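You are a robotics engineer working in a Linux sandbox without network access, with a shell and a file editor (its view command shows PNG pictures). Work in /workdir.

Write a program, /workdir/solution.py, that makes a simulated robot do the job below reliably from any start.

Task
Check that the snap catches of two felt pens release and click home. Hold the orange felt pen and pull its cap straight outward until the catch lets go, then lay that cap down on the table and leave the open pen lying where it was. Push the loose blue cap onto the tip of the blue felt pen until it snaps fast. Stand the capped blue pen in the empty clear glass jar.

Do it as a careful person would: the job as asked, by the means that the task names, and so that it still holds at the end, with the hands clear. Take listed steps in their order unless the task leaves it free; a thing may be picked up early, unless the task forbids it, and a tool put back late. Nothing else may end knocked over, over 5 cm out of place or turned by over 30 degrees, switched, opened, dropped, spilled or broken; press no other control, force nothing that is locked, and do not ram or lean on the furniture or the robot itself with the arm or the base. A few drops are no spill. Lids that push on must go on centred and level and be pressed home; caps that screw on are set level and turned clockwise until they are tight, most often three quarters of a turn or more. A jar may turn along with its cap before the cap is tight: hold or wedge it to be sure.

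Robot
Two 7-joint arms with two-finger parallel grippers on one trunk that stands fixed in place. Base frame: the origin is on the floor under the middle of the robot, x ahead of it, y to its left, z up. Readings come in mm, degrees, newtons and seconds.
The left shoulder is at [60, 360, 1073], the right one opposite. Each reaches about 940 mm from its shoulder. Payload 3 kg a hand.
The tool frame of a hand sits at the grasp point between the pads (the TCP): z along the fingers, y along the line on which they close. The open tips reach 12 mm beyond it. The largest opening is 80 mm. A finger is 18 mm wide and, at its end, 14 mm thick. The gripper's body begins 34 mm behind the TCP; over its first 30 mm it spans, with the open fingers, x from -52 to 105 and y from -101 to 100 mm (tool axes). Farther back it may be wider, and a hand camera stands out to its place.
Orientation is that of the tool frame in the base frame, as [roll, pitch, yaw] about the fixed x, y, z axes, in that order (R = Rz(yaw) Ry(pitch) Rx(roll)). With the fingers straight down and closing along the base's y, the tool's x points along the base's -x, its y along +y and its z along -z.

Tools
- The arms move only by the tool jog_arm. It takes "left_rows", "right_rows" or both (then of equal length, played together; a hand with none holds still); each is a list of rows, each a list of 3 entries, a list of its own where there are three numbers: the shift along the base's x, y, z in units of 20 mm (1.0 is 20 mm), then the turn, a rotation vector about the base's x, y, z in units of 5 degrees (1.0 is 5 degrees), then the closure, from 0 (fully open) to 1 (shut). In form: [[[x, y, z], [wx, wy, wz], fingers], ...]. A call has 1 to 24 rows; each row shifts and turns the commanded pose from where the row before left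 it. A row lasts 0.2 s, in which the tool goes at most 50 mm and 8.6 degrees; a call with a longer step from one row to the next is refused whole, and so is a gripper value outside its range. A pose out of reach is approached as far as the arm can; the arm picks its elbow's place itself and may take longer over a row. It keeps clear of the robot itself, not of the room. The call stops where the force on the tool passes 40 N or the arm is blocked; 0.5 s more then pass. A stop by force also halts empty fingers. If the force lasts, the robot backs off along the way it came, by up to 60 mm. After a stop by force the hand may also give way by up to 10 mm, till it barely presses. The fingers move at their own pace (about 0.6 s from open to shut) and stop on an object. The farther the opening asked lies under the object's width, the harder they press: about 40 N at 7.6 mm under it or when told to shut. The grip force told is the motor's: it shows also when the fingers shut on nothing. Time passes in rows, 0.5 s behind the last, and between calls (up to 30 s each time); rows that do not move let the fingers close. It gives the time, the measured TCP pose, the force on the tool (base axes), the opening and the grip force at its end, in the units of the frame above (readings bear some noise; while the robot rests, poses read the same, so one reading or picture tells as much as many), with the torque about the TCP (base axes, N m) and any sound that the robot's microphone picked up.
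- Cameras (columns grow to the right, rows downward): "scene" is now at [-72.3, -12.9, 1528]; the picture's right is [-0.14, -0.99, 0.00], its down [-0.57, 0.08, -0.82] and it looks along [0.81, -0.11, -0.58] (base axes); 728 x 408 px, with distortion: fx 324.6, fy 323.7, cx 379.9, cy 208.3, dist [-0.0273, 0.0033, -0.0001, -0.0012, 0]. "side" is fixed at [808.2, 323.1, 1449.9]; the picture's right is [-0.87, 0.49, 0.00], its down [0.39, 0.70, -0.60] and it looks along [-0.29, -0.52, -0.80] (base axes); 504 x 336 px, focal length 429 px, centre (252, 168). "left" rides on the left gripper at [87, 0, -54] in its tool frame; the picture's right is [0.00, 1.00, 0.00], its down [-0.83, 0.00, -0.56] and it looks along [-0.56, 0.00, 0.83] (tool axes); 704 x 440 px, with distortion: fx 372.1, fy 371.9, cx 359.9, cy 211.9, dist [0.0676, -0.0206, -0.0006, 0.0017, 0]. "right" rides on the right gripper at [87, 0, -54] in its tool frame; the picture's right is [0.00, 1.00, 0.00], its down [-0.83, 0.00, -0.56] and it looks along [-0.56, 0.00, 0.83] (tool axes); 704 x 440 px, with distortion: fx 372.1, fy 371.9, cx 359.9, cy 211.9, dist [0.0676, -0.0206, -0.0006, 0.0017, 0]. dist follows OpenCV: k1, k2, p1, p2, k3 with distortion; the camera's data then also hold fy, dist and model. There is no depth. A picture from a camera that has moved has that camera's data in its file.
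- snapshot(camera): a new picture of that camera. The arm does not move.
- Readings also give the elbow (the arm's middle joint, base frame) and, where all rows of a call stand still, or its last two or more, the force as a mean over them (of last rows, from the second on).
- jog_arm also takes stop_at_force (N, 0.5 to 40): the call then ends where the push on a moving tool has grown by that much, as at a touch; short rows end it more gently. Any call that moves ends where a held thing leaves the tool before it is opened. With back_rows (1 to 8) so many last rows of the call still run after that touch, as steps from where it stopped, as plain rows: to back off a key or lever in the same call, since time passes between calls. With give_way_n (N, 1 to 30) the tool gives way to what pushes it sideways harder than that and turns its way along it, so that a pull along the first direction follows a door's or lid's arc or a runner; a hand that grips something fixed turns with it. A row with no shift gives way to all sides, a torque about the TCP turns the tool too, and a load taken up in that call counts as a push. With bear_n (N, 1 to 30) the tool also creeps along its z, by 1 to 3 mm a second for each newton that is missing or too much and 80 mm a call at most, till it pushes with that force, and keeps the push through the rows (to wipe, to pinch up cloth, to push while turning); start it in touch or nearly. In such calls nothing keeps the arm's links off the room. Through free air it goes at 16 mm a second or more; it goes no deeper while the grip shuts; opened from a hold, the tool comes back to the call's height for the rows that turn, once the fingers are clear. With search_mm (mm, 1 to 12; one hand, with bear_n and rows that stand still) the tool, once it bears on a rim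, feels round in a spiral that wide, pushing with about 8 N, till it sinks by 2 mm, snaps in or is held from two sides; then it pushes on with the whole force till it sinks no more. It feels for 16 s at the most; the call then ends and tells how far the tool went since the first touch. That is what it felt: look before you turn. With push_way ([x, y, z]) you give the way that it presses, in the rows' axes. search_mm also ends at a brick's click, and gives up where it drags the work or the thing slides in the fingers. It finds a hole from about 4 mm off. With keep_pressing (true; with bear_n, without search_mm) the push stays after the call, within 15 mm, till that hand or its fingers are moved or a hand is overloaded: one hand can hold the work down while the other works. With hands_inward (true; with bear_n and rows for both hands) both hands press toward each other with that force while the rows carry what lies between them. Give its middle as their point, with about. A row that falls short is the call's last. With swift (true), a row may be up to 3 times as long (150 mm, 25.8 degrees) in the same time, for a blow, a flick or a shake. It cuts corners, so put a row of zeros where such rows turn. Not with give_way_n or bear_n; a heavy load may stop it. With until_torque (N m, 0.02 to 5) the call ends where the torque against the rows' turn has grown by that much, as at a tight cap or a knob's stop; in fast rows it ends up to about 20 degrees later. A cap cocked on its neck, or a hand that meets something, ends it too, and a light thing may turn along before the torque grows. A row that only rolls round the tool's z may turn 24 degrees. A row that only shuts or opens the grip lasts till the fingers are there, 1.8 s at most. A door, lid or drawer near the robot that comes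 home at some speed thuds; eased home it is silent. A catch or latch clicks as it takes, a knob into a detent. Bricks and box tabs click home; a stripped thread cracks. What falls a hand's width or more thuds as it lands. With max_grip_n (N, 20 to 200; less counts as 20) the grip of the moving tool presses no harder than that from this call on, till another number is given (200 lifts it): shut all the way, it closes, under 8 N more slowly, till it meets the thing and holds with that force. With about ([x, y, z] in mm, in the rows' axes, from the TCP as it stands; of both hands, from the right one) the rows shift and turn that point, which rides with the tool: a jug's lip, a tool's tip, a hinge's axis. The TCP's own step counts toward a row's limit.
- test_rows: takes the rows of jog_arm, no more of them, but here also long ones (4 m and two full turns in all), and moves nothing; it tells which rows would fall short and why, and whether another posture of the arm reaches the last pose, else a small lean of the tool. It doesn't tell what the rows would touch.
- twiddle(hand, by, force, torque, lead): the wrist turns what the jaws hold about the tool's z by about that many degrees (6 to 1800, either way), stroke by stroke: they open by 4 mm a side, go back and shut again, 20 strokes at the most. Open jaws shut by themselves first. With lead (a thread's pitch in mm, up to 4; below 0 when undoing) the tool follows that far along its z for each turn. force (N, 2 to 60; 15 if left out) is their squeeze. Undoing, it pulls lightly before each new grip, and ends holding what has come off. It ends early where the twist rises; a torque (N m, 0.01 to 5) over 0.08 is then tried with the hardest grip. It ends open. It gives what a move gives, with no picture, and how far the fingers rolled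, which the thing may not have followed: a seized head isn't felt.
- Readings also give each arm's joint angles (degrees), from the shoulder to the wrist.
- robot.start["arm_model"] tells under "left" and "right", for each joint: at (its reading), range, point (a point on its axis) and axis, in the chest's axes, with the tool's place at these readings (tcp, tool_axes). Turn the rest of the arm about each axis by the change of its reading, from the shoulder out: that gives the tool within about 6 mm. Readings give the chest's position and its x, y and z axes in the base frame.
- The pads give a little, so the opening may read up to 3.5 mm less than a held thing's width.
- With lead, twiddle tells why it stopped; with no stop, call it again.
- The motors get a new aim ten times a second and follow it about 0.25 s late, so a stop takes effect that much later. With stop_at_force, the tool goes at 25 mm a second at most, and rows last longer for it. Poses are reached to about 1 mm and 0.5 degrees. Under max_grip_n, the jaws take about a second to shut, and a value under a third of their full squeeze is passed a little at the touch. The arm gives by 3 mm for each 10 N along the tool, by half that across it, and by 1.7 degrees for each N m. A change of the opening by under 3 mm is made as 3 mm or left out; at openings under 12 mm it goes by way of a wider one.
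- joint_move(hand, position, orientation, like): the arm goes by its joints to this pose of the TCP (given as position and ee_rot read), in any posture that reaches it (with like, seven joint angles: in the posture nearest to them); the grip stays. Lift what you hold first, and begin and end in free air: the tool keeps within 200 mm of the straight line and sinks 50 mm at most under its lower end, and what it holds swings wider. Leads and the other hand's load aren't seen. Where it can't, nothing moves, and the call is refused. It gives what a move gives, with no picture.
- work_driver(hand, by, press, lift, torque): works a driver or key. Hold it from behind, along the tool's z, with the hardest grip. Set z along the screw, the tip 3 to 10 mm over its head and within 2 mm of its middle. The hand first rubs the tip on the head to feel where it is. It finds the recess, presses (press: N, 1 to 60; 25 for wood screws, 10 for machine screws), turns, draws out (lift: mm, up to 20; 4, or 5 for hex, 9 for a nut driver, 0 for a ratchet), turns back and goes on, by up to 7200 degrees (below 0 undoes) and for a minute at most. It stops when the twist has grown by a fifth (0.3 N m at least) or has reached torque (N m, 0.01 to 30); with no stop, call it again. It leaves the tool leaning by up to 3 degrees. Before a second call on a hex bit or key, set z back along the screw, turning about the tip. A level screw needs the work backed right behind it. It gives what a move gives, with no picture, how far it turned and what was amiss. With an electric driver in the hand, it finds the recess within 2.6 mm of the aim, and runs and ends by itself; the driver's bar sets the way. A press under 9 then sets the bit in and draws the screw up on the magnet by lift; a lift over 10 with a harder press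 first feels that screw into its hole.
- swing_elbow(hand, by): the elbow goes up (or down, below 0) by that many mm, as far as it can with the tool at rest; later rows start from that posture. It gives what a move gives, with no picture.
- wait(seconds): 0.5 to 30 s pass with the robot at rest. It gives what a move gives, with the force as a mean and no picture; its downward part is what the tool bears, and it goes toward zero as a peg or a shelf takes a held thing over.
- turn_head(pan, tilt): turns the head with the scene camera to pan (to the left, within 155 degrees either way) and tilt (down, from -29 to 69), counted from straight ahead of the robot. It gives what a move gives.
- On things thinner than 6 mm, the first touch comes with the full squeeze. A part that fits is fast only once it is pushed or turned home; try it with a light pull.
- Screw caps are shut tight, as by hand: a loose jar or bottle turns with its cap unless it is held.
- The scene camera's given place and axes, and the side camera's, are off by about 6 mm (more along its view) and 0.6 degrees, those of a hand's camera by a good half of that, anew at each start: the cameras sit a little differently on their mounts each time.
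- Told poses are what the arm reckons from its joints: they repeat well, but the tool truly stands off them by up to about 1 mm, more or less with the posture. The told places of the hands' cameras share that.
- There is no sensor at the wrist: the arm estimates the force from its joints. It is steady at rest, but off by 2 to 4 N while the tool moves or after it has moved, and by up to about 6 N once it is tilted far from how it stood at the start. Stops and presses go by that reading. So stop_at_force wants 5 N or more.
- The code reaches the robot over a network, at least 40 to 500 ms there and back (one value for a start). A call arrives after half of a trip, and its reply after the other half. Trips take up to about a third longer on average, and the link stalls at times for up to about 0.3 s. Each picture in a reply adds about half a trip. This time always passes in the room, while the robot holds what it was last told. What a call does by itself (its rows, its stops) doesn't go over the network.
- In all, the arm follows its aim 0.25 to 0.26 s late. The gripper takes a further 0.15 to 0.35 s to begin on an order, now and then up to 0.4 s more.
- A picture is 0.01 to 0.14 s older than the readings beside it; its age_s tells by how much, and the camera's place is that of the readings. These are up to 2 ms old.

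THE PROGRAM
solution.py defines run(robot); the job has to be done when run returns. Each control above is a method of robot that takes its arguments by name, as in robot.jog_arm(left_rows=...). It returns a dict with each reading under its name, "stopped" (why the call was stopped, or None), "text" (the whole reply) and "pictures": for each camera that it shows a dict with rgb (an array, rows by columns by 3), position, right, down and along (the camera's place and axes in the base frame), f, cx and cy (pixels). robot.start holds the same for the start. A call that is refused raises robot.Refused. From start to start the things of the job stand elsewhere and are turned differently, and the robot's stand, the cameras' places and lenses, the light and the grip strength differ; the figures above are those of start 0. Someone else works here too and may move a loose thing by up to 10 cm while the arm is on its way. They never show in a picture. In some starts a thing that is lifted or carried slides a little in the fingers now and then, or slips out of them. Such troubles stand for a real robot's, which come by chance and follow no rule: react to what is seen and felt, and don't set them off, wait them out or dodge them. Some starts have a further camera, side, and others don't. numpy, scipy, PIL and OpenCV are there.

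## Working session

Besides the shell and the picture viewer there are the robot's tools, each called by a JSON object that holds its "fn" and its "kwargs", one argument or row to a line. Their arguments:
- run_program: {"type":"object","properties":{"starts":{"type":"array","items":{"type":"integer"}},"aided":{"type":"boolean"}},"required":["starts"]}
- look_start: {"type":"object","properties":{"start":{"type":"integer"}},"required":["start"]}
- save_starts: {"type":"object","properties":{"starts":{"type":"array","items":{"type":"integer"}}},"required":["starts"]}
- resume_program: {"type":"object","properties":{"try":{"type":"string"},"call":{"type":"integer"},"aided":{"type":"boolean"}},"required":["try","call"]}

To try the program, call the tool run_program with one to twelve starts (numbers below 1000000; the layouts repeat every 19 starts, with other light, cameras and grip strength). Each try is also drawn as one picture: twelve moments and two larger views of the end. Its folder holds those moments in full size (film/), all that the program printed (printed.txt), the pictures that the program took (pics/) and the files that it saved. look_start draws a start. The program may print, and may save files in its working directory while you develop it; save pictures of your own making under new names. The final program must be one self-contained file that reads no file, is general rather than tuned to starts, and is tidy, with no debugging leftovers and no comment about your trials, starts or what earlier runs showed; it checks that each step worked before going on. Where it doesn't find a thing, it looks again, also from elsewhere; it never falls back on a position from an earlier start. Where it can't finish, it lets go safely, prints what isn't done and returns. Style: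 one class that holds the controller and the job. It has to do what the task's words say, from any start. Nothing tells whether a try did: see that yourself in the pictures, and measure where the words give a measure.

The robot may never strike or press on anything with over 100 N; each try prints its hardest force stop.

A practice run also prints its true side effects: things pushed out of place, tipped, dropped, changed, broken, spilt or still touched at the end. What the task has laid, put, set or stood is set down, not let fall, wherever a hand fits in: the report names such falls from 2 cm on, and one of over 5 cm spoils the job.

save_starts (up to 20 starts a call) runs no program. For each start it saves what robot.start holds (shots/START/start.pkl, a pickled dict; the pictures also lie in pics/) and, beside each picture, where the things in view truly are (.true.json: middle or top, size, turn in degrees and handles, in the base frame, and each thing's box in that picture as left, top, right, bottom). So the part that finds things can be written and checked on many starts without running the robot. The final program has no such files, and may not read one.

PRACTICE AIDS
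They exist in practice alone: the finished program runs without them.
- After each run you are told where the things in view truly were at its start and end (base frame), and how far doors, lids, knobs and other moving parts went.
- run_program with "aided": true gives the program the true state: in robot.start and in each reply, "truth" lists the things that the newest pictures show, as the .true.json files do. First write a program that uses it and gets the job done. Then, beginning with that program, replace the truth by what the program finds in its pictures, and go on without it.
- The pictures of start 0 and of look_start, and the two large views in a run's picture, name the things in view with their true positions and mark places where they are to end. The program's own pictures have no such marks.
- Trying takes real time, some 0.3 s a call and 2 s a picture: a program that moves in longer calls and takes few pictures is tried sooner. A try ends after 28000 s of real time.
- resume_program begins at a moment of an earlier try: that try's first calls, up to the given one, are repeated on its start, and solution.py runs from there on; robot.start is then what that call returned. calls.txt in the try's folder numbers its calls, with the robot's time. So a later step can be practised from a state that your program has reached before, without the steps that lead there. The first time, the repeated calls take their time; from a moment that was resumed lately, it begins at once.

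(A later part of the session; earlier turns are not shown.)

```bash
cd /workdir && cat src/e_hands.py
```

```text
    # ------------------------------------------------------------------ keeping track of things

    def find_table(self):
        """Sweeps the hands over their reach till a pen shows; its size tells the table's height."""
        height = max(self.pose[hand][2, 3] for hand in HANDS) + 40
        for stop in (None, (430, 170, 25), (620, 170, 10), (430, 430, 25), (620, 430, 10)):
            views = []
            for hand in HANDS:
                if stop:
                    self.go_near(hand, np.array([stop[0], SIDE[hand] * stop[1], height]), stop[2])
                self.calibrate(hand, self.look(hand))
                views.append(self.look(hand))
            for pen in (self.things["orange pen"], self.things["blue pen"]):
                score, pose = self.detect(views, pen, np.arange(*TABLE_HEIGHTS, 22.0), 30)
                if score > 0.75:
                    self.table = pose[2, 3] - 7
                    self.middle = carry(pose, -32 * UP)[0] - 7 * UP
                    self.middle[1] -= np.clip(self.middle[1], -150, 150)
                    return
        raise RuntimeError("no felt pen is in sight")

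    def survey(self, things):
        """Finds things on the table with the empty hands' cameras, from as many places as it takes."""
        hands = [hand for hand in HANDS if not self.load[hand]]
        if not hands:
            return
        if len(hands) == 1:
            self.make_way(OTHER[hands[0]], self.middle)
        for thing in things:
            thing.found = thing.found and thing.shape == "jar"  # the jar stays in the arms' way
        self.views = []
        for number, (ahead, out, up, tip) in enumerate(VANTAGES):
            if out < 0 and len(hands) > 1:
                continue
            for hand in sorted(hands, key=lambda each: SIDE[each] * self.pose[each][1, 3]):
                offset = np.array([ahead, SIDE[hand] * out, up]) + self.random.uniform(-15, 15, 3)
                self.go_near(hand, self.middle + offset, tip)
                self.views.append(self.look(hand))
            things = [thing for thing in things if not self.search(thing, wary=number < 4)]
            if not things:
                return

    def search(self, thing, wary):
        """Looks for a thing in the newest pictures. If wary, a cap has to show from two sides."""
        views = self.views[-4:]
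        if thing.name == "blue pen" and thing.shape == "capped" and self.things["jar"].found:
            thing.placed = thing.found = self.stands_in_jar(views, thing)
            if thing.placed:
                return True
        score, pose = self.detect(views, thing, [self.table], 4)
        if score < 0.62:
            return False
        if thing.shape == "cap":
            sights = np.array([unit(view.eye - pose[:3, 3]) for view in views
                               if self.likeness(view, thing, pose)[1] > 0.3])
            if wary and (sights @ sights.T).min() > 0.97:
                return False
            if thing.pose is not None and abs(pose[2, 2]) < 0.5 and pose[:3, 2] @ thing.pose[:3, 2] < 0:
                pose = reversed_cap(pose)
        thing.pose, thing.found = self.settle(views, thing, pose, 4)[0], True
        return True

    def is_there(self, view, thing):
        """Whether a picture shows a thing about where it is thought to rest; updates its pose."""
        slack = 1.5 if thing.shape in ("cap", "jar") else 5.0
        pose, _ = self.settle([view], thing, thing.pose, slack, reach=9)
        pose, _ = self.settle([view], thing, pose, slack / 2)
        thing.found = self.rating([view], thing, pose, 0.16) > (0.55 if thing.shape == "cap" else 0.35)
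        if thing.found:
            thing.pose = pose
        return thing.found

    def confirm(self, hand, thing):
        """Looks closely at a thing on the table, and at the jar if it is in sight. Returns the view."""
        view, jar = self.look(hand), self.things["jar"]
        if not self.is_there(view, thing):
            raise RuntimeError(f"the {thing.name} is not where it was")
        if thing.shape != "cap":
            self.table = self.middle[2] = thing.pose[2, 3] - (7.7 if thing.shape == "capped" else 7.0)
            for other in self.resting():
                if other.found and other is not thing and other.pose[2, 3] < self.table + 30:
                    other.pose[2, 3] = self.table + 7.5 * (abs(other.pose[2, 2]) < 0.5)
        if jar.found:
            pose, _ = self.settle([view], jar, jar.pose, 1, reach=8)
            if self.rating([view], jar, pose) > 0.5:
                jar.pose = pose
        return view

    def track(self, view, thing, poses, penalties, spread, pivot):
        """The fit that starts from the first of some poses, unless a likely other is clearly better."""
        scores = np.prod(self.likeness(view, thing, poses), axis=0)
        likeliest = np.argsort(penalties - scores / max(scores.max(), 1e-6))[:4]
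        best, bar = (poses[0], 0.0), 0.3
        for index in (0, *likeliest):
            pose, _ = self.refine([view], thing, poses[index], spread, 5.0, pivot)
            pose, support = self.refine([view], thing, pose, np.divide(spread, 2), 1.0, pivot)
            if support - penalties[index] > bar:
                best, bar = (pose, support), support - penalties[index] + 0.04
        return best

    def inspect_load(self, hand, view=None):
        """Measures how a thing sits in the fingers, where it may have slid or swung."""
        thing = self.load[hand]
        x, z, swung = combinations(outward(18, 3), outward(9, 3), outward(30, 6))
        slips = pose_of(turn((0, 1, 0), swung), np.column_stack([x, 0 * x, z]))
        view = view or self.look(hand)
        pose, support = self.track(view, thing, self.pose[hand] @ slips @ np.linalg.inv(thing.hold),
                                   np.hypot(x, z) / 150 + np.abs(swung) / 100, (4, 0.6, 4, 0.6, 4),
                                   thing.hold[2, 3])
        thing.hold = np.linalg.inv(pose) @ self.pose[hand]
        return support

    def sight(self, hand, view):
        """Where this hand's camera sees the other hand's load; the arms' own reckonings differ."""
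        thing = self.load[OTHER[hand]]
        shifts = combinations(*[outward(12, 3)] * 3).T
        pose, support = self.track(view, thing, shifted(self.held_pose(OTHER[hand]), shifts),
                                   np.linalg.norm(shifts, axis=1) / 100, (4, 4, 4, 1, 1), 0.0)
        if support < 0.4:
            raise RuntimeError(f"the {hand} hand's camera can't make out the {thing.name}")
        return pose

    # ------------------------------------------------------------------ taking and leaving things

    @staticmethod
    def holds(*kinds):
        """Tool poses in a thing's frame, closing along its y, and their costs; later kinds cost more."""
        holds, costs = [], []
        for rank, kind in enumerate(kinds):
            places, best_place, leans, best_lean = HOLDS[kind]
            place, lean, flip = combinations(places, leans, (180, 0))
            sine, cosine = np.abs(np.sin(np.radians(lean))), np.cos(np.radians(lean))
            depth, ease = (2 + 0 * lean, 45) if kind == "end" else (12 - (5.2 - 8.5 * sine) / cosine, 14)
            holds.append(along(place) @ pose_of(turn((0, 1, 0), lean + 90) @ turn(UP, flip))
                         @ along(-depth))
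            poor_view = {"barrel": flip == 0, "side": 0, "side, mouth in view": HOPELESS * (flip != 0),
                         "end": (flip != 0) * (np.maximum(80 - lean, 0) / 8) ** 2}[kind]
            costs.append(((place - best_place) / 20) ** 2 + ((lean - best_lean) / ease) ** 2
                         + poor_view + 8 * rank)
        return np.concatenate(holds), np.concatenate(costs)

    def errand_costs(self, hand, holds, goals):
        """What it costs to bring a thing, held in each way, to the best of some poses."""
        if goals is None:
            return np.zeros(len(holds))
        tools = goals[0] @ holds[:, None]
        costs = self.strain(hand, tools) + goals[1]
        chosen = np.arange(len(holds))[:, None], np.argsort(costs, axis=1)[:, :3000 // len(holds)]
        costs = costs[chosen] + self.tightness(self.room(hand, tools[chosen], READY_OPENING))
        return np.minimum(costs.min(axis=1), HOPELESS)

    def capping_costs(self, holds):
        """How tight it is for the other hand to push a cap on a pen that is held in each way."""
        ends, costs = self.holds("end")
        tools = pose_of(turn(UP, np.arange(0, 360, 30))) @ ends[np.argmin(costs)]
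        gaps = box_gap(np.linalg.inv(holds)[..., None, :, :] @ tools, self.boxes(16), self.boxes(16))
        return np.minimum(self.tightness(gaps.max(axis=-1) - 5), HOPELESS)

    def choices(self, hand, thing, kinds, rolls, goals, limit=HOPELESS):
        """Holds of some kinds at each roll about the thing's axis: holds, tool poses and costs."""
        holds, costs = self.holds(*kinds)
        costs += np.minimum(self.errand_costs(hand, holds, goals), limit)
        if thing.name == "blue pen" and kinds[0] == "barrel":
            costs += self.capping_costs(holds)
        tools = pose_of(turn(UP, rolls))[:, None] @ holds
        return np.tile(holds, (len(rolls), 1, 1)), tools.reshape(-1, 4, 4), np.tile(costs, len(rolls))

    def grasps(self, hand, thing, goals=None):
        """The choices for taking a thing off the table."""
        if not thing.found:
            raise RuntimeError(f"the {thing.name} was not found")
        kinds, rolls = {"cap": ["side"], "capped": ["barrel", "side"], "open": ["barrel"]}[thing.shape], [0]
        if abs(thing.pose[2, 2]) > 0.5:
            kinds, rolls = ["end"], np.arange(0, 360, 15)
        elif thing.name == "blue cap":
            kinds = ["side, mouth in view"]
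        holds, tools, costs = self.choices(hand, thing, kinds, rolls, goals)
        paths = (thing.pose @ tools)[:, None] @ along([-100.0, -45.0, -20.0, 0.0])
        return holds, tools, costs + self.path_costs(hand, paths, self.room)

    def grasp_cost(self, hand, thing, goals=None):
        if self.holder(thing):
            return 0.0 if self.load[hand] is thing else np.inf
        return np.inf if self.load[hand] else self.grasps(hand, thing, goals)[2].min()

    def pick(self, hand, thing, goals=None):
        self.make_way(OTHER[hand], thing.pose[:3, 3])
        self.set_fingers(hand, READY_OPENING)
        for heights in ([-100.0, -45.0, 0.0], [-45.0, 0.0]):
            holds, tools, costs = self.grasps(hand, thing, goals)
            paths = (thing.pose @ tools)[:, None] @ along(heights)
            detour = np.abs(paths[:, 0, :3, :3] - self.pose[hand][:3, :3]).max(axis=(1, 2))
            best = self.travel(hand, paths, costs + 0.5 * detour, f"to the {thing.name}")
            view = self.confirm(hand, thing)
        if thing.name == "blue cap" and abs(thing.pose[2, 2]) < 0.5:
            self.check_mouth(view, thing)
        self.seize(hand, thing, thing.pose @ tools[best])
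        if thing.name == "orange pen" and self.home is None:
            self.home = thing.pose
        thing.hold, self.load[hand], self.far_end = holds[best], thing, HOLLOW
        self.shift(hand, 45 * UP, pace=15)
        self.inspect_load(hand)

    def seize(self, hand, thing, pose):
        """Closes in on a thing with care and shuts the fingers on it."""
        self.move(hand, pose @ along(-33.0))
        if self.move(hand, pose, pace=4, stop_at_force=TOUCH + 2):
            if np.linalg.norm(self.pose[hand][:3, 3] - pose[:3, 3]) > 5:
                raise RuntimeError(f"the {hand} hand met something short of the {thing.name}")
            self.shift(hand, -1.2 * pose[:3, 2])
        self.set_fingers(hand, 0.0)
        if not 9 < self.opening(hand) < 20:
            raise RuntimeError(f"the {hand} hand missed the {thing.name}")

    def let_go(self, hand, distance=60.0):
        self.load[hand] = None
        self.set_fingers(hand, READY_OPENING)
        self.move(hand, self.pose[hand] @ along(-distance), pace=15)

    def approach(self, hand, goals, heights):
        """Carries a load to above the best of some poses; returns that pose."""
        thing, (poses, costs) = self.load[hand], goals
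        tools = poses @ thing.hold
        paths = shifted(tools[:, None], np.outer(heights, UP))
        costs = costs + self.path_costs(hand, paths, self.room)
        self.make_way(OTHER[hand], tools[np.argmin(costs), :3, 3])
        return poses[self.travel(hand, paths, costs, f"to set the {thing.name} down")]

    def lower(self, hand, pose):
        """Lowers a load till it is felt to stand at a pose, and lets it go."""
        thing = self.load[hand]
        goal = pose @ thing.hold
        touched = (self.move(hand, shifted(goal, 7 * UP), pace=4, stop_at_force=TOUCH)
                   or self.move(hand, shifted(goal, -16 * UP), pace=1.2, stop_at_force=TOUCH))
        if not touched or self.pose[hand][2, 3] > goal[2, 3] + 7:
            self.shift(hand, 30 * UP, pace=10)
            raise RuntimeError(f"the {thing.name} did not come to rest at the right height")
        thing.pose, thing.found = pose, True
        self.let_go(hand)

    def put_down(self, hand, goals):
        thing = self.load[hand]
        pose = self.approach(hand, goals, (45.0, 20.0, 0.0))
        self.inspect_load(hand)
        self.move(hand, shifted(pose @ thing.hold, 30 * UP))
        self.lower(hand, pose)
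        self.confirm(hand, thing)

    def free_spots(self, thing, anchor):
        """Poses in which a thing would rest on bare table near a point, with their costs."""
        x, y, heading = combinations(outward(60, 20), outward(160, 20), range(0, 360, 30))
        points = np.column_stack([anchor[0] + x, anchor[1] + y, np.full(len(x), self.table)])
        first, last = SHAPES[thing.shape][0][0], SHAPES[thing.shape][-1][1]
        flat = lying(points + 7.5 * UP, heading) @ along(-(first + last) / 2)
        patches = carry(flat, combinations([7.5], (-20, 0, 20), np.linspace(first - 20, last + 20, 7)).T)
        clutter = np.ones(len(flat))
        for view in self.views:
            rows, columns, seen = self.locate(view, patches)
            shade = view.tones[TONES["white"], rows, columns]
            hue = view.tones[TONES["orange"], rows, columns] / view.level[rows, columns]
            odd = ((np.abs(shade - np.median(shade, axis=1, keepdims=True)) > 30)
                   | (np.abs(hue - np.median(hue)) > 0.11))
            clutter = np.minimum(clutter, (odd | ~seen).mean(axis=1))
        costs = np.hypot(x / 40, y / 80) + 20 * clutter
        pen = self.things["orange pen"]
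        if self.home is not None and thing is not pen:
            reserved = self.spheres(pen, self.home)[::2, :2]
            costs[np.linalg.norm(patches[..., None, :2] - reserved, axis=-1).min(axis=(1, 2)) < 22] = np.inf
        if thing.shape != "cap":
            return flat, costs
        return np.concatenate([flat, pose_of(turn(UP, heading), points)]), np.concatenate([costs, costs + 8])

    # ------------------------------------------------------------------ working with both hands

    def meet(self, hand, paths, costs, also=None):
        """Presents a hand's load to the other hand and brings that one to the start of a path.

        paths: for each choice, the other tool's poses in the frame of the load. also: poses in that
        frame that only have to be clear of the first hand. Returns the index of the choice.
        """
        thing, other = self.load[hand], OTHER[hand]
        opening = self.opening(other) if self.load[other] else READY_OPENING
        every = paths if also is None else np.concatenate([paths, also], axis=1)
        costs = costs + self.tightness(self.apart(other, np.linalg.inv(thing.hold) @ every,
                                                  opening).min(axis=1) + 3)
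        choices = np.argsort(costs)[:120]
        station = self.middle + (-10, 0, 130)
        samples = self.random.normal(size=(1500, 6)) * (50, 70, 20, 30, 30, 90)
        for spread in (0.35, 0.15, 0.0):
            tilt = Rotation.from_rotvec(samples[:, 3:] * (1, 1, 0), degrees=True).as_matrix()
            poses = pose_of(tilt @ turn(UP, samples[:, 5]) @ FINGERS_DOWN) @ np.linalg.inv(thing.hold)
            poses[:, :3, 3] = station + samples[:, :3]
            partner = self.strain(other, poses[:, None, None] @ paths[choices][:, [0, -1]]).max(axis=-1)
            partner += costs[choices]
            totals = (partner.min(axis=1) + self.strain(hand, poses @ thing.hold)
                      + np.sum((samples[:, :3] / (70, 110, 35)) ** 2, axis=1))
            keep = np.argsort(totals)[:150]
            poses, totals, best = poses[keep], totals[keep], choices[partner.argmin(axis=1)[keep]]
            gaps = np.minimum(self.room(hand, poses @ thing.hold, READY_OPENING),
                              self.room(other, poses[:, None] @ paths[best], opening).min(axis=1))
            totals += self.tightness(gaps - 12)
            samples = np.repeat(samples[keep][np.argsort(totals)[:20]], 40, axis=0)
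            samples += spread * self.random.normal(size=samples.shape) * (50, 70, 20, 30, 30, 60)
        self.make_way(other, poses[np.argmin(totals), :3, 3])
        self.travel(hand, (poses @ thing.hold)[:, None], totals, "to meet the other")
        if not self.load[other]:
            self.set_fingers(other, READY_OPENING)
        paths = self.held_pose(hand) @ paths
        return self.travel(other, paths, costs + self.path_costs(other, paths, self.room),
                           f"to the {thing.name}")

    def join_hands(self, hand, kind, goals=None, pull=0.0):
        """The empty hand takes hold of what the given hand holds; returns its hold on that."""
        thing, other = self.load[hand], OTHER[hand]
        holds, tools, costs = self.choices(other, thing, [kind], np.arange(0, 360, 15), goals,
                                           12.0 if pull else HOPELESS)
        paths = np.concatenate([tools[:, None] @ along([-55.0, -25.0, 0.0]),
                                (along(pull) @ tools)[:, None]], axis=1)
        parting = shifted(tools[:, None], np.outer((0,) if pull else (30, 60), thing.hold[:3, 2]))
        best = self.meet(hand, paths, costs, parting)
        planned = self.held_pose(hand)
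        self.inspect_load(hand)
        if np.abs(leg(planned, self.held_pose(hand))).max() > 15:
            raise RuntimeError(f"the {thing.name} has shifted in the {hand} hand")
        self.move(other, self.sight(other, self.look(other)) @ tools[best] @ along(-35.0), pace=10)
        self.seize(other, thing, self.sight(other, self.look(other)) @ tools[best])
        return holds[best]

    def hand_over(self, thing, kind, goals=None):
        hand = self.holder(thing)
        thing.hold = self.join_hands(hand, kind, goals)
        self.load[OTHER[hand]] = thing
        self.let_go(hand)

    def regrip(self, pen, takers, goals=None):
        """Gives a pen a new hold in one of some hands, by way of the table if there is room on it."""
        hand, plans = self.holder(pen), []
        poses, costs = self.free_spots(pen, self.middle)
        easiest = np.argsort(costs + self.strain(hand, poses @ pen.hold))[:700]
        poses, costs = poses[easiest], costs[easiest]
        for taker in takers:
            holds, _, hold_costs = self.choices(taker, pen, ["barrel"], [0], goals)
            best = np.argsort(hold_costs)[:16]
            paths = (poses[:, None] @ holds[best])[:, :, None]
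            totals = (self.path_costs(taker, paths, self.room) + hold_costs[best]).min(axis=1)
            spots = poses, costs + totals - min(totals.min(), HOPELESS)
            if self.can_place(hand, pen.hold, spots):
                plans.append((totals.min(), taker, spots))
        if not plans:
            return self.hand_over(pen, "barrel", goals)
        _, taker, spots = min(plans, key=lambda plan: plan[0])
        self.put_down(hand, spots)
        return self.pick(taker, pen, goals)

    def unload(self, hand):
        """Lays what a hand holds on a free part of the table."""
        thing = self.load[hand]
        spots = self.free_spots(thing, self.middle)
        if thing.shape == "capped" and not self.can_place(hand, thing.hold, spots):
            self.hand_over(thing, "barrel", spots)
        self.put_down(self.holder(thing), spots)

    def fetch(self, thing, goals=None):
        """Takes a thing up with the hand that suits, unless it is held; returns that hand."""
        if not self.holder(thing):
            costs = {hand: self.grasp_cost(hand, thing, goals) for hand in HANDS if not self.load[hand]}
            self.pick(min(costs, key=costs.get), thing, goals)
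        return self.holder(thing)

    def can_place(self, hand, holds, goals):
        return self.errand_costs(hand, np.reshape(holds, (-1, 4, 4)), goals).min() < HOPELESS
```

```bash
cd /workdir && cat src/f_job.py src/z_dev.py; sed -n 240,258p src/c_see.py
```

```text
    # ------------------------------------------------------------------ the job

    def pull_cap_off(self):
        """One hand holds the orange pen's barrel and one its cap; the second draws straight away."""
        pen, cap = self.things["orange pen"], self.things["orange cap"]
        hand = self.fetch(pen)
        first, second, way = (cap, pen, -1.0) if pen.hold[2, 3] > 0 else (pen, cap, 1.0)
        hold = self.join_hands(hand, "side" if second is cap else "barrel",
                               None if second is cap else self.home_poses(), 60 * way)
        axis, self.sounds = way * self.held_pose(hand)[:3, 2], ""
        first.hold, second.hold, pen.shape = pen.hold, hold, "open"
        self.load = {hand: first, OTHER[hand]: second}
        try:
            self.shift(OTHER[hand], 40 * axis, pace=2.5)
        except RuntimeError:
            if "pop" not in self.sounds:
                self.unite(pen, cap, first)
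            raise
        self.shift(OTHER[hand], 20 * axis, pace=10)

    def home_poses(self):
        """The orange pen's own place, then places close by."""
        side, ahead = combinations(outward(16, 8), outward(24, 8))
        poses = self.home @ pose_of(position=np.column_stack([0 * side, side, ahead]))
        poses[:, 2, 3] = self.table + 7
        return poses, (side ** 2 + ahead ** 2) / 60

    def lay_orange_parts(self):
        pen, cap = self.things["orange pen"], self.things["orange cap"]
        for thing in sorted((cap, pen), key=lambda each: not self.holder(each)):
            if not thing.placed:
                goals = (self.home_poses() if thing is pen
                         else self.free_spots(cap, carry(self.home, -32 * UP)[0]))
                hand = self.fetch(thing, goals)
                if thing is pen and not self.can_place(hand, pen.hold, goals):
                    self.regrip(pen, HANDS, goals)
                self.put_down(self.holder(thing), goals)
                thing.placed = True

    def jar_poses(self):
        """Poses of the capped pen standing in the jar, upright or nearly, with their costs."""
        jar = self.things["jar"]
        if not jar.found:
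            raise RuntimeError("the jar was not found")
        roll, tilt = combinations(range(0, 360, 10), (0, -12, 12))
        turned = pose_of(turn(UP, roll) @ turn((0, 1, 0), tilt))
        return (jar.pose @ along(JAR_HEIGHT / 2) @ turned
                @ along(JAR_FLOOR - PEN_END - JAR_HEIGHT / 2)), 5.0 * (tilt != 0)

    def take_blue_parts(self):
        """Gets the pen into one hand and the cap into the other; returns the hand with the pen."""
        pen, cap = self.things["blue pen"], self.things["blue cap"]
        goals = self.jar_poses() if self.things["jar"].found else None
        if not self.holder(pen):
            direct = {hand: self.grasp_cost(hand, pen) for hand in HANDS}
            hand = min(HANDS, key=lambda each: self.grasp_cost(OTHER[each], cap, goals)
                       + min(direct[each], direct[OTHER[each]] + 15))
            self.pick(hand if np.isfinite(direct[hand]) else OTHER[hand], pen)
            if self.holder(pen) != hand:
                self.regrip(pen, [hand])
        if not self.holder(cap) and (self.capping_costs(pen.hold) >= HOPELESS
                                     or self.grasp_cost(OTHER[self.holder(pen)], cap) >= HOPELESS):
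            self.regrip(pen, [OTHER[self.holder(pen)]])
        self.fetch(cap, goals)
        return self.holder(pen)

    def push_cap_on(self):
        pen, cap = self.things["blue pen"], self.things["blue cap"]
        hand = self.take_blue_parts()
        other = OTHER[hand]
        tools = pose_of(turn(UP, np.arange(0, 360, 10))) @ cap.hold
        paths = along([TIP_END + 30, TIP_END, 15.0, -3.0]) @ tools[:, None]
        parting = shifted(tools[:, None], np.outer((30, 60), pen.hold[:3, 2]))
        self.meet(hand, paths, np.zeros(len(tools)), parting)
        self.inspect_load(hand)
        for gap in (TIP_END + 10, TIP_END + 2):
            view = self.look(other)
            self.inspect_load(other, view)
            target, mouth = self.sight(other, view), self.held_pose(other)
            aligned = pose_of(swing(mouth[:3, 2], target[:3, 2]) @ mouth[:3, :3], target[:3, 3])
            self.move(other, aligned @ along(gap) @ cap.hold, pace=8)
        keeper = cap if self.things["jar"].found and self.can_place(other, cap.hold, self.jar_poses()) else pen
        try:
            self.press_home(other, aligned)
        finally:
            if "snap" in self.sounds:
                self.unite(pen, cap, keeper)
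        if pen.shape == "open":
            self.shift(other, (TIP_END + 30) * aligned[:3, 2], pace=4)
            raise RuntimeError("the blue cap did not snap on")
        self.let_go(OTHER[self.holder(pen)])

    def press_home(self, hand, seat):
        """Pushes the cap on in short steps, giving way to the sides, till it snaps; then eases off."""
        def felt():
            return np.subtract(self.reading[f"{hand}_contact_force"],
                               self.reading[f"{OTHER[hand]}_contact_force"]) / 2

        axis, unloaded, self.sounds = seat[:3, 2], felt(), ""
        self.move(hand, seat @ along(5.0) @ self.load[hand].hold, pace=2.5, stop_at_force=TOUCH + 2)
        while "snap" not in self.sounds:
            force, gap = felt() - unloaded, (self.held_pose(hand) - seat)[:3, 3] @ axis
            if not -22 < gap < TIP_END - 8 or force @ axis > (PRESS_LIMIT if gap < 4 else 18):
                break
            self.shift(hand, 0.12 * across(force, axis) - (4.0 if force @ axis < 15 else 2.5) * axis,
                       pace=1.5)
        for _ in range(4):
            push = (felt() - unloaded) @ axis
            if push > 3:
                self.shift(hand, 0.6 * push * axis, pace=3)

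    def stand_in_jar(self):
        pen, jar = self.things["blue pen"], self.things["jar"]
        for _ in range(4):
            hand = self.fetch(pen)
            if self.can_place(hand, pen.hold, self.jar_poses()):
                break
            if pen.hold[2, 3] > 0:
                self.hand_over(pen, "barrel")
            elif self.can_place(OTHER[hand], self.holds("end")[0], self.jar_poses()):
                self.hand_over(pen, "end", self.jar_poses())
            else:
                self.regrip(pen, [OTHER[hand]])
        hand = self.holder(pen)
        self.inspect_load(hand)
        heights = (JAR_HEIGHT + 25, JAR_HEIGHT / 2, 0.0)
        stand = np.linalg.inv(jar.pose) @ self.approach(hand, self.jar_poses(), heights)
        for height in (JAR_HEIGHT + 10, JAR_HEIGHT - 25, 20.0, 10.0):
            view = self.look(hand)
            self.inspect_load(hand, view)
            if (self.likeness(view, jar, jar.pose)[1] > 0.35 and not self.is_there(view, jar)
                    or self.move(hand, jar.pose @ along(height) @ stand @ pen.hold, pace=5,
                                 stop_at_force=TOUCH)):
                self.shift(hand, (JAR_HEIGHT + 15 - height) * UP, pace=10)
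                raise RuntimeError("the jar is not where it was")
        self.lower(hand, jar.pose @ stand)
        pen.placed = True

    def check_result(self):
        """Lifts the hands clear and looks whether both pens are where they belong."""
        orange, blue = self.things["orange pen"], self.things["blue pen"]
        self.survey([orange, blue])
        error = leg(self.home @ along(-32.0), orange.pose @ along(-32.0))
        orange.placed = orange.found and np.linalg.norm(error[:2]) < 36 and abs(error[5]) < 20
        if self.undone():
            raise RuntimeError("a pen is not where it belongs")

    def undone(self):
        orange, blue = self.things["orange pen"], self.things["blue pen"]
        steps = {"pulling the orange cap off": orange.shape == "open",
                 "laying the orange cap down": self.things["orange cap"].placed,
                 "laying the orange pen back": orange.placed,
                 "snapping the blue cap on": blue.shape == "capped",
                 "standing the blue pen in the jar": blue.placed}
        return [step for step, done in steps.items() if not done]

    def work(self):
        """Does what is left of the job, in its order."""
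        if self.middle is None:
            self.find_table()
        self.survey([thing for thing in self.resting() if not thing.placed])
        if self.things["orange pen"].shape == "capped":
            self.pull_cap_off()
        self.lay_orange_parts()
        if self.things["blue pen"].shape == "open":
            self.push_cap_on()
        if not self.things["blue pen"].placed:
            self.stand_in_jar()
        self.check_result()

    def recover(self, afresh):
        """Opens and withdraws the empty hands; to start afresh, the others lay their loads down."""
        for hand in HANDS:
            if not self.load[hand] and self.opening(hand) < READY_OPENING + 5:
                self.let_go(hand, 45.0)
        for hand in HANDS:
            if afresh and self.load[hand]:
                self.unload(hand)

    def give_up(self):
        """Leaves what the hands still hold on the table, by feel if need be, and lifts them."""
        with contextlib.suppress(RuntimeError):
            self.recover(afresh=True)
        for hand in HANDS:
            with contextlib.suppress(RuntimeError):
                if self.load[hand]:
                    drop = self.pose[hand][2, 3] - self.table
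                    self.shift(hand, -drop * UP, pace=5, stop_at_force=TOUCH)
                    self.let_go(hand)
                self.shift(hand, max(self.table + 150 - self.pose[hand][2, 3], 0) * UP)

    def run(self):
        setbacks = []
        while len(setbacks) < SETBACKS:
            try:
                if setbacks:
                    self.recover(afresh=setbacks.count(setbacks[-1]) % 3 == 0)
                self.work()
                print("The job is done.")
                return
            except RuntimeError as setback:
                print(f"Setback: {setback}.")
                setbacks.append(self.undone())
        self.give_up()
        print(f"Not done: {'; '.join(self.undone()) or 'the last check'}.")


def run(robot):
    PenJob(robot).run()


# ---- development diagnostics
import time as _time, pickle as _pickle, traceback as _tb
_T0=_time.process_time()
import builtins as _b
def print(*a):
    with open('log.txt','a') as f: _b.print(*a,file=f)
    if not a[0].startswith('['): _b.print(*a)
def _say(self,*a): print(f"[{self.reading['clock']:6.1f} #{getattr(self,'ncall',0)} cpu{_time.process_time()-_T0:5.0f}]",*a)
def _wrap(name,after=None,before=None):
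    f=getattr(PenJob,name)
    def g(self,*a,**k):
        if before: before(self,*a,**k)
        r=f(self,*a,**k)
        if after: after(self,r,*a,**k)
        return r
    setattr(PenJob,name,g)
def _nm(a): return [x.name if hasattr(x,'name') else x for x in a if isinstance(x,(str,SimpleNamespace)) and not hasattr(x,'rays')]
for _n in ('find_table','survey','pick','put_down','hand_over','regrip','unload','check_result','give_up','pull_cap_off','push_cap_on','stand_in_jar','meet','recover','lower'):
    _wrap(_n,before=lambda self,*a,_n=_n,**k:_say(self,'>>',_n,*_nm(a)))
def _truth(self,thing,pose):
    T=getattr(self,'truth',None)
    c=carry(pose,{'jar':JAR_HEIGHT/2,'cap':19.5}.get(thing.shape,-31.7)*UP)[0]
    s=f"at {c.round(1)} ax {pose[:3,2].round(2)}"
    if T:
        L=[t for t in T if ('felt' in t['name'] or 'jar' in t['name']) and 'centre' in t]
        if thing.shape=='jar':
            L=[t for t in T if 'top' in t]
            if L: s+=f" err {(pose[:3,3]-np.array(L[0]['top'])+[0,0,4]).round(1)}"
        elif L:
            t=min(L,key=lambda t:np.linalg.norm(np.array(t['centre'])-c)); s+=f" err {(c-t['centre']).round(1)} ({t['name']} tilt {t.get('tilt')} own {np.degrees(np.arccos(pose[2,2])):.1f})"
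    return s
def _look(self,hand):
    o=self.robot.snapshot(camera=hand); self.truth=o.get('truth'); self.ncall=getattr(self,'ncall',0)+1
    v=self.view_of(hand,o['pictures'][hand])
    _pickle.dump(dict(hand=hand,pic={k:x for k,x in o['pictures'][hand].items() if k!='rgb'},reading={k:x for k,x in self.reading.items() if k not in('pictures','truth')},
      state={k:getattr(self,k) for k in('pose','mount','load','table','middle','home','things')},truth=self.truth),open(f'look{self.ncall:03d}.pkl','wb'))
    return v
PenJob.look=_look
def _cmd(self,r,control,**k):
    self.ncall=getattr(self,'ncall',0)+1
    if r.get('stopped') or r.get('heard'): _say(self,'   stopped',r.get('stopped'),'heard',r.get('heard'))
    if 'left_position' not in r and 'every row' not in r['text']: _say(self,'   test',list(k),r['text'][:260].replace('\n',' '))
_wrap('command',_cmd)
_wrap('is_there',lambda self,r,v,t:_say(self,'   there',r,t.name,_truth(self,t,t.pose),'table',round(self.table,1)))
_wrap('detect',lambda self,r,v,t,*a:_say(self,'   detect',t.name,round(r[0],2),_truth(self,t,r[1]) if r[1] is not None else ''))
def _il(self,r,h,v=None):
    t=self.load[h]; g=leg(np.linalg.inv(self._h0),np.linalg.inv(t.hold))
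    _say(self,'   inspect',h,t.name,f'sup {r:.2f} change',g.round(1),_truth(self,t,self.held_pose(h)))
_wrap('inspect_load',_il,lambda self,h,v=None:setattr(self,'_h0',self.load[h].hold))
_wrap('sight',lambda self,r,h,v:_say(self,'   sight',h,leg(self.held_pose(OTHER[h]),r).round(1),_truth(self,self.load[OTHER[h]],r)))
def _tr(self,r,h,paths,costs,purpose):
    w=self.wrist(h,self.pose[h]); z=self.pose[h][:3,2]
    _say(self,'   travel',h,purpose,f'cost {costs[r]:.1f} (min {costs.min():.1f})',self.pose[h][:3,3].round(),'z',z.round(2),'x',self.pose[h][:3,0].round(2),f'd {w[0]:.0f} bend {w[1]:.0f} q7 {w[2]-45:.0f}','q',np.round(self.reading[h+'_joint angles']).astype(int))
_wrap('travel',_tr)
_wrap('seize',lambda self,r,h,t,p:_say(self,'   seized',h,self.opening(h),self.reading[h+'_gripper_force'],'off',leg(p,self.pose[h]).round(1)))
def _sh(self,r,h,s,**k):
    if k.get('pace',40)<=3: _say(self,'   shift',round(np.linalg.norm(s),1),self.reading['left_contact_force'],self.reading['right_contact_force'])
_wrap('shift',_sh)
_wrap('let_go',before=lambda self,h,*a:_say(self,'   let go',h,self.pose[h][:3,3].round(1),self.reading[h+'_contact_force'],self.held_pose(h)[:3,3].round(1) if self.load[h] else ''))
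np.set_printoptions(suppress=True,linewidth=200)
SETBACKS = 7
_wrap('stands_in_jar',lambda self,r,v,t:_say(self,'   in jar',r,_truth(self,t,t.pose)))
        paint = view.tones[TONES[thing.colour], ::GRID, ::GRID]
        seeds = ((paint > 0.18 * view.level[::GRID, ::GRID])
                 & (paint > minimum_filter(paint, 9) + 30))
        if thing.shape != "cap":
            white = view.tones[TONES["white"], ::GRID, ::GRID]
            seeds &= -minimum_filter(-white, 7) > white + 25
            points = self.on_plane(view, table + 14, seeds) - 7 * UP
            return (lying(points[:, None], np.arange(0, 360, 5)) @ along(68.0)).reshape(-1, 4, 4)
        points = self.on_plane(view, table + 8, seeds)
        flat = lying(points[:, None], np.arange(0, 180, 15)).reshape(-1, 4, 4)
        upright = pose_of(position=self.on_plane(view, table + CAP_LENGTH / 2, seeds))
        return np.concatenate([flat, upright]) @ along(-CAP_LENGTH / 2)

    def settle(self, views, thing, pose, slack, reach=4.0):
        """Refines the pose of a thing that rests on the table; slack is the play in height."""
        if abs(pose[2, 2]) > 0.5:
            return self.refine(views, thing, pose, (8, 8, slack, 0.01, 0.01), reach)
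        middle = CAP_LENGTH / 2 if thing.shape == "cap" else -30.0
        return self.refine(views, thing, pose, (slack, 8, 8, 10, 0.01), reach, middle)
```

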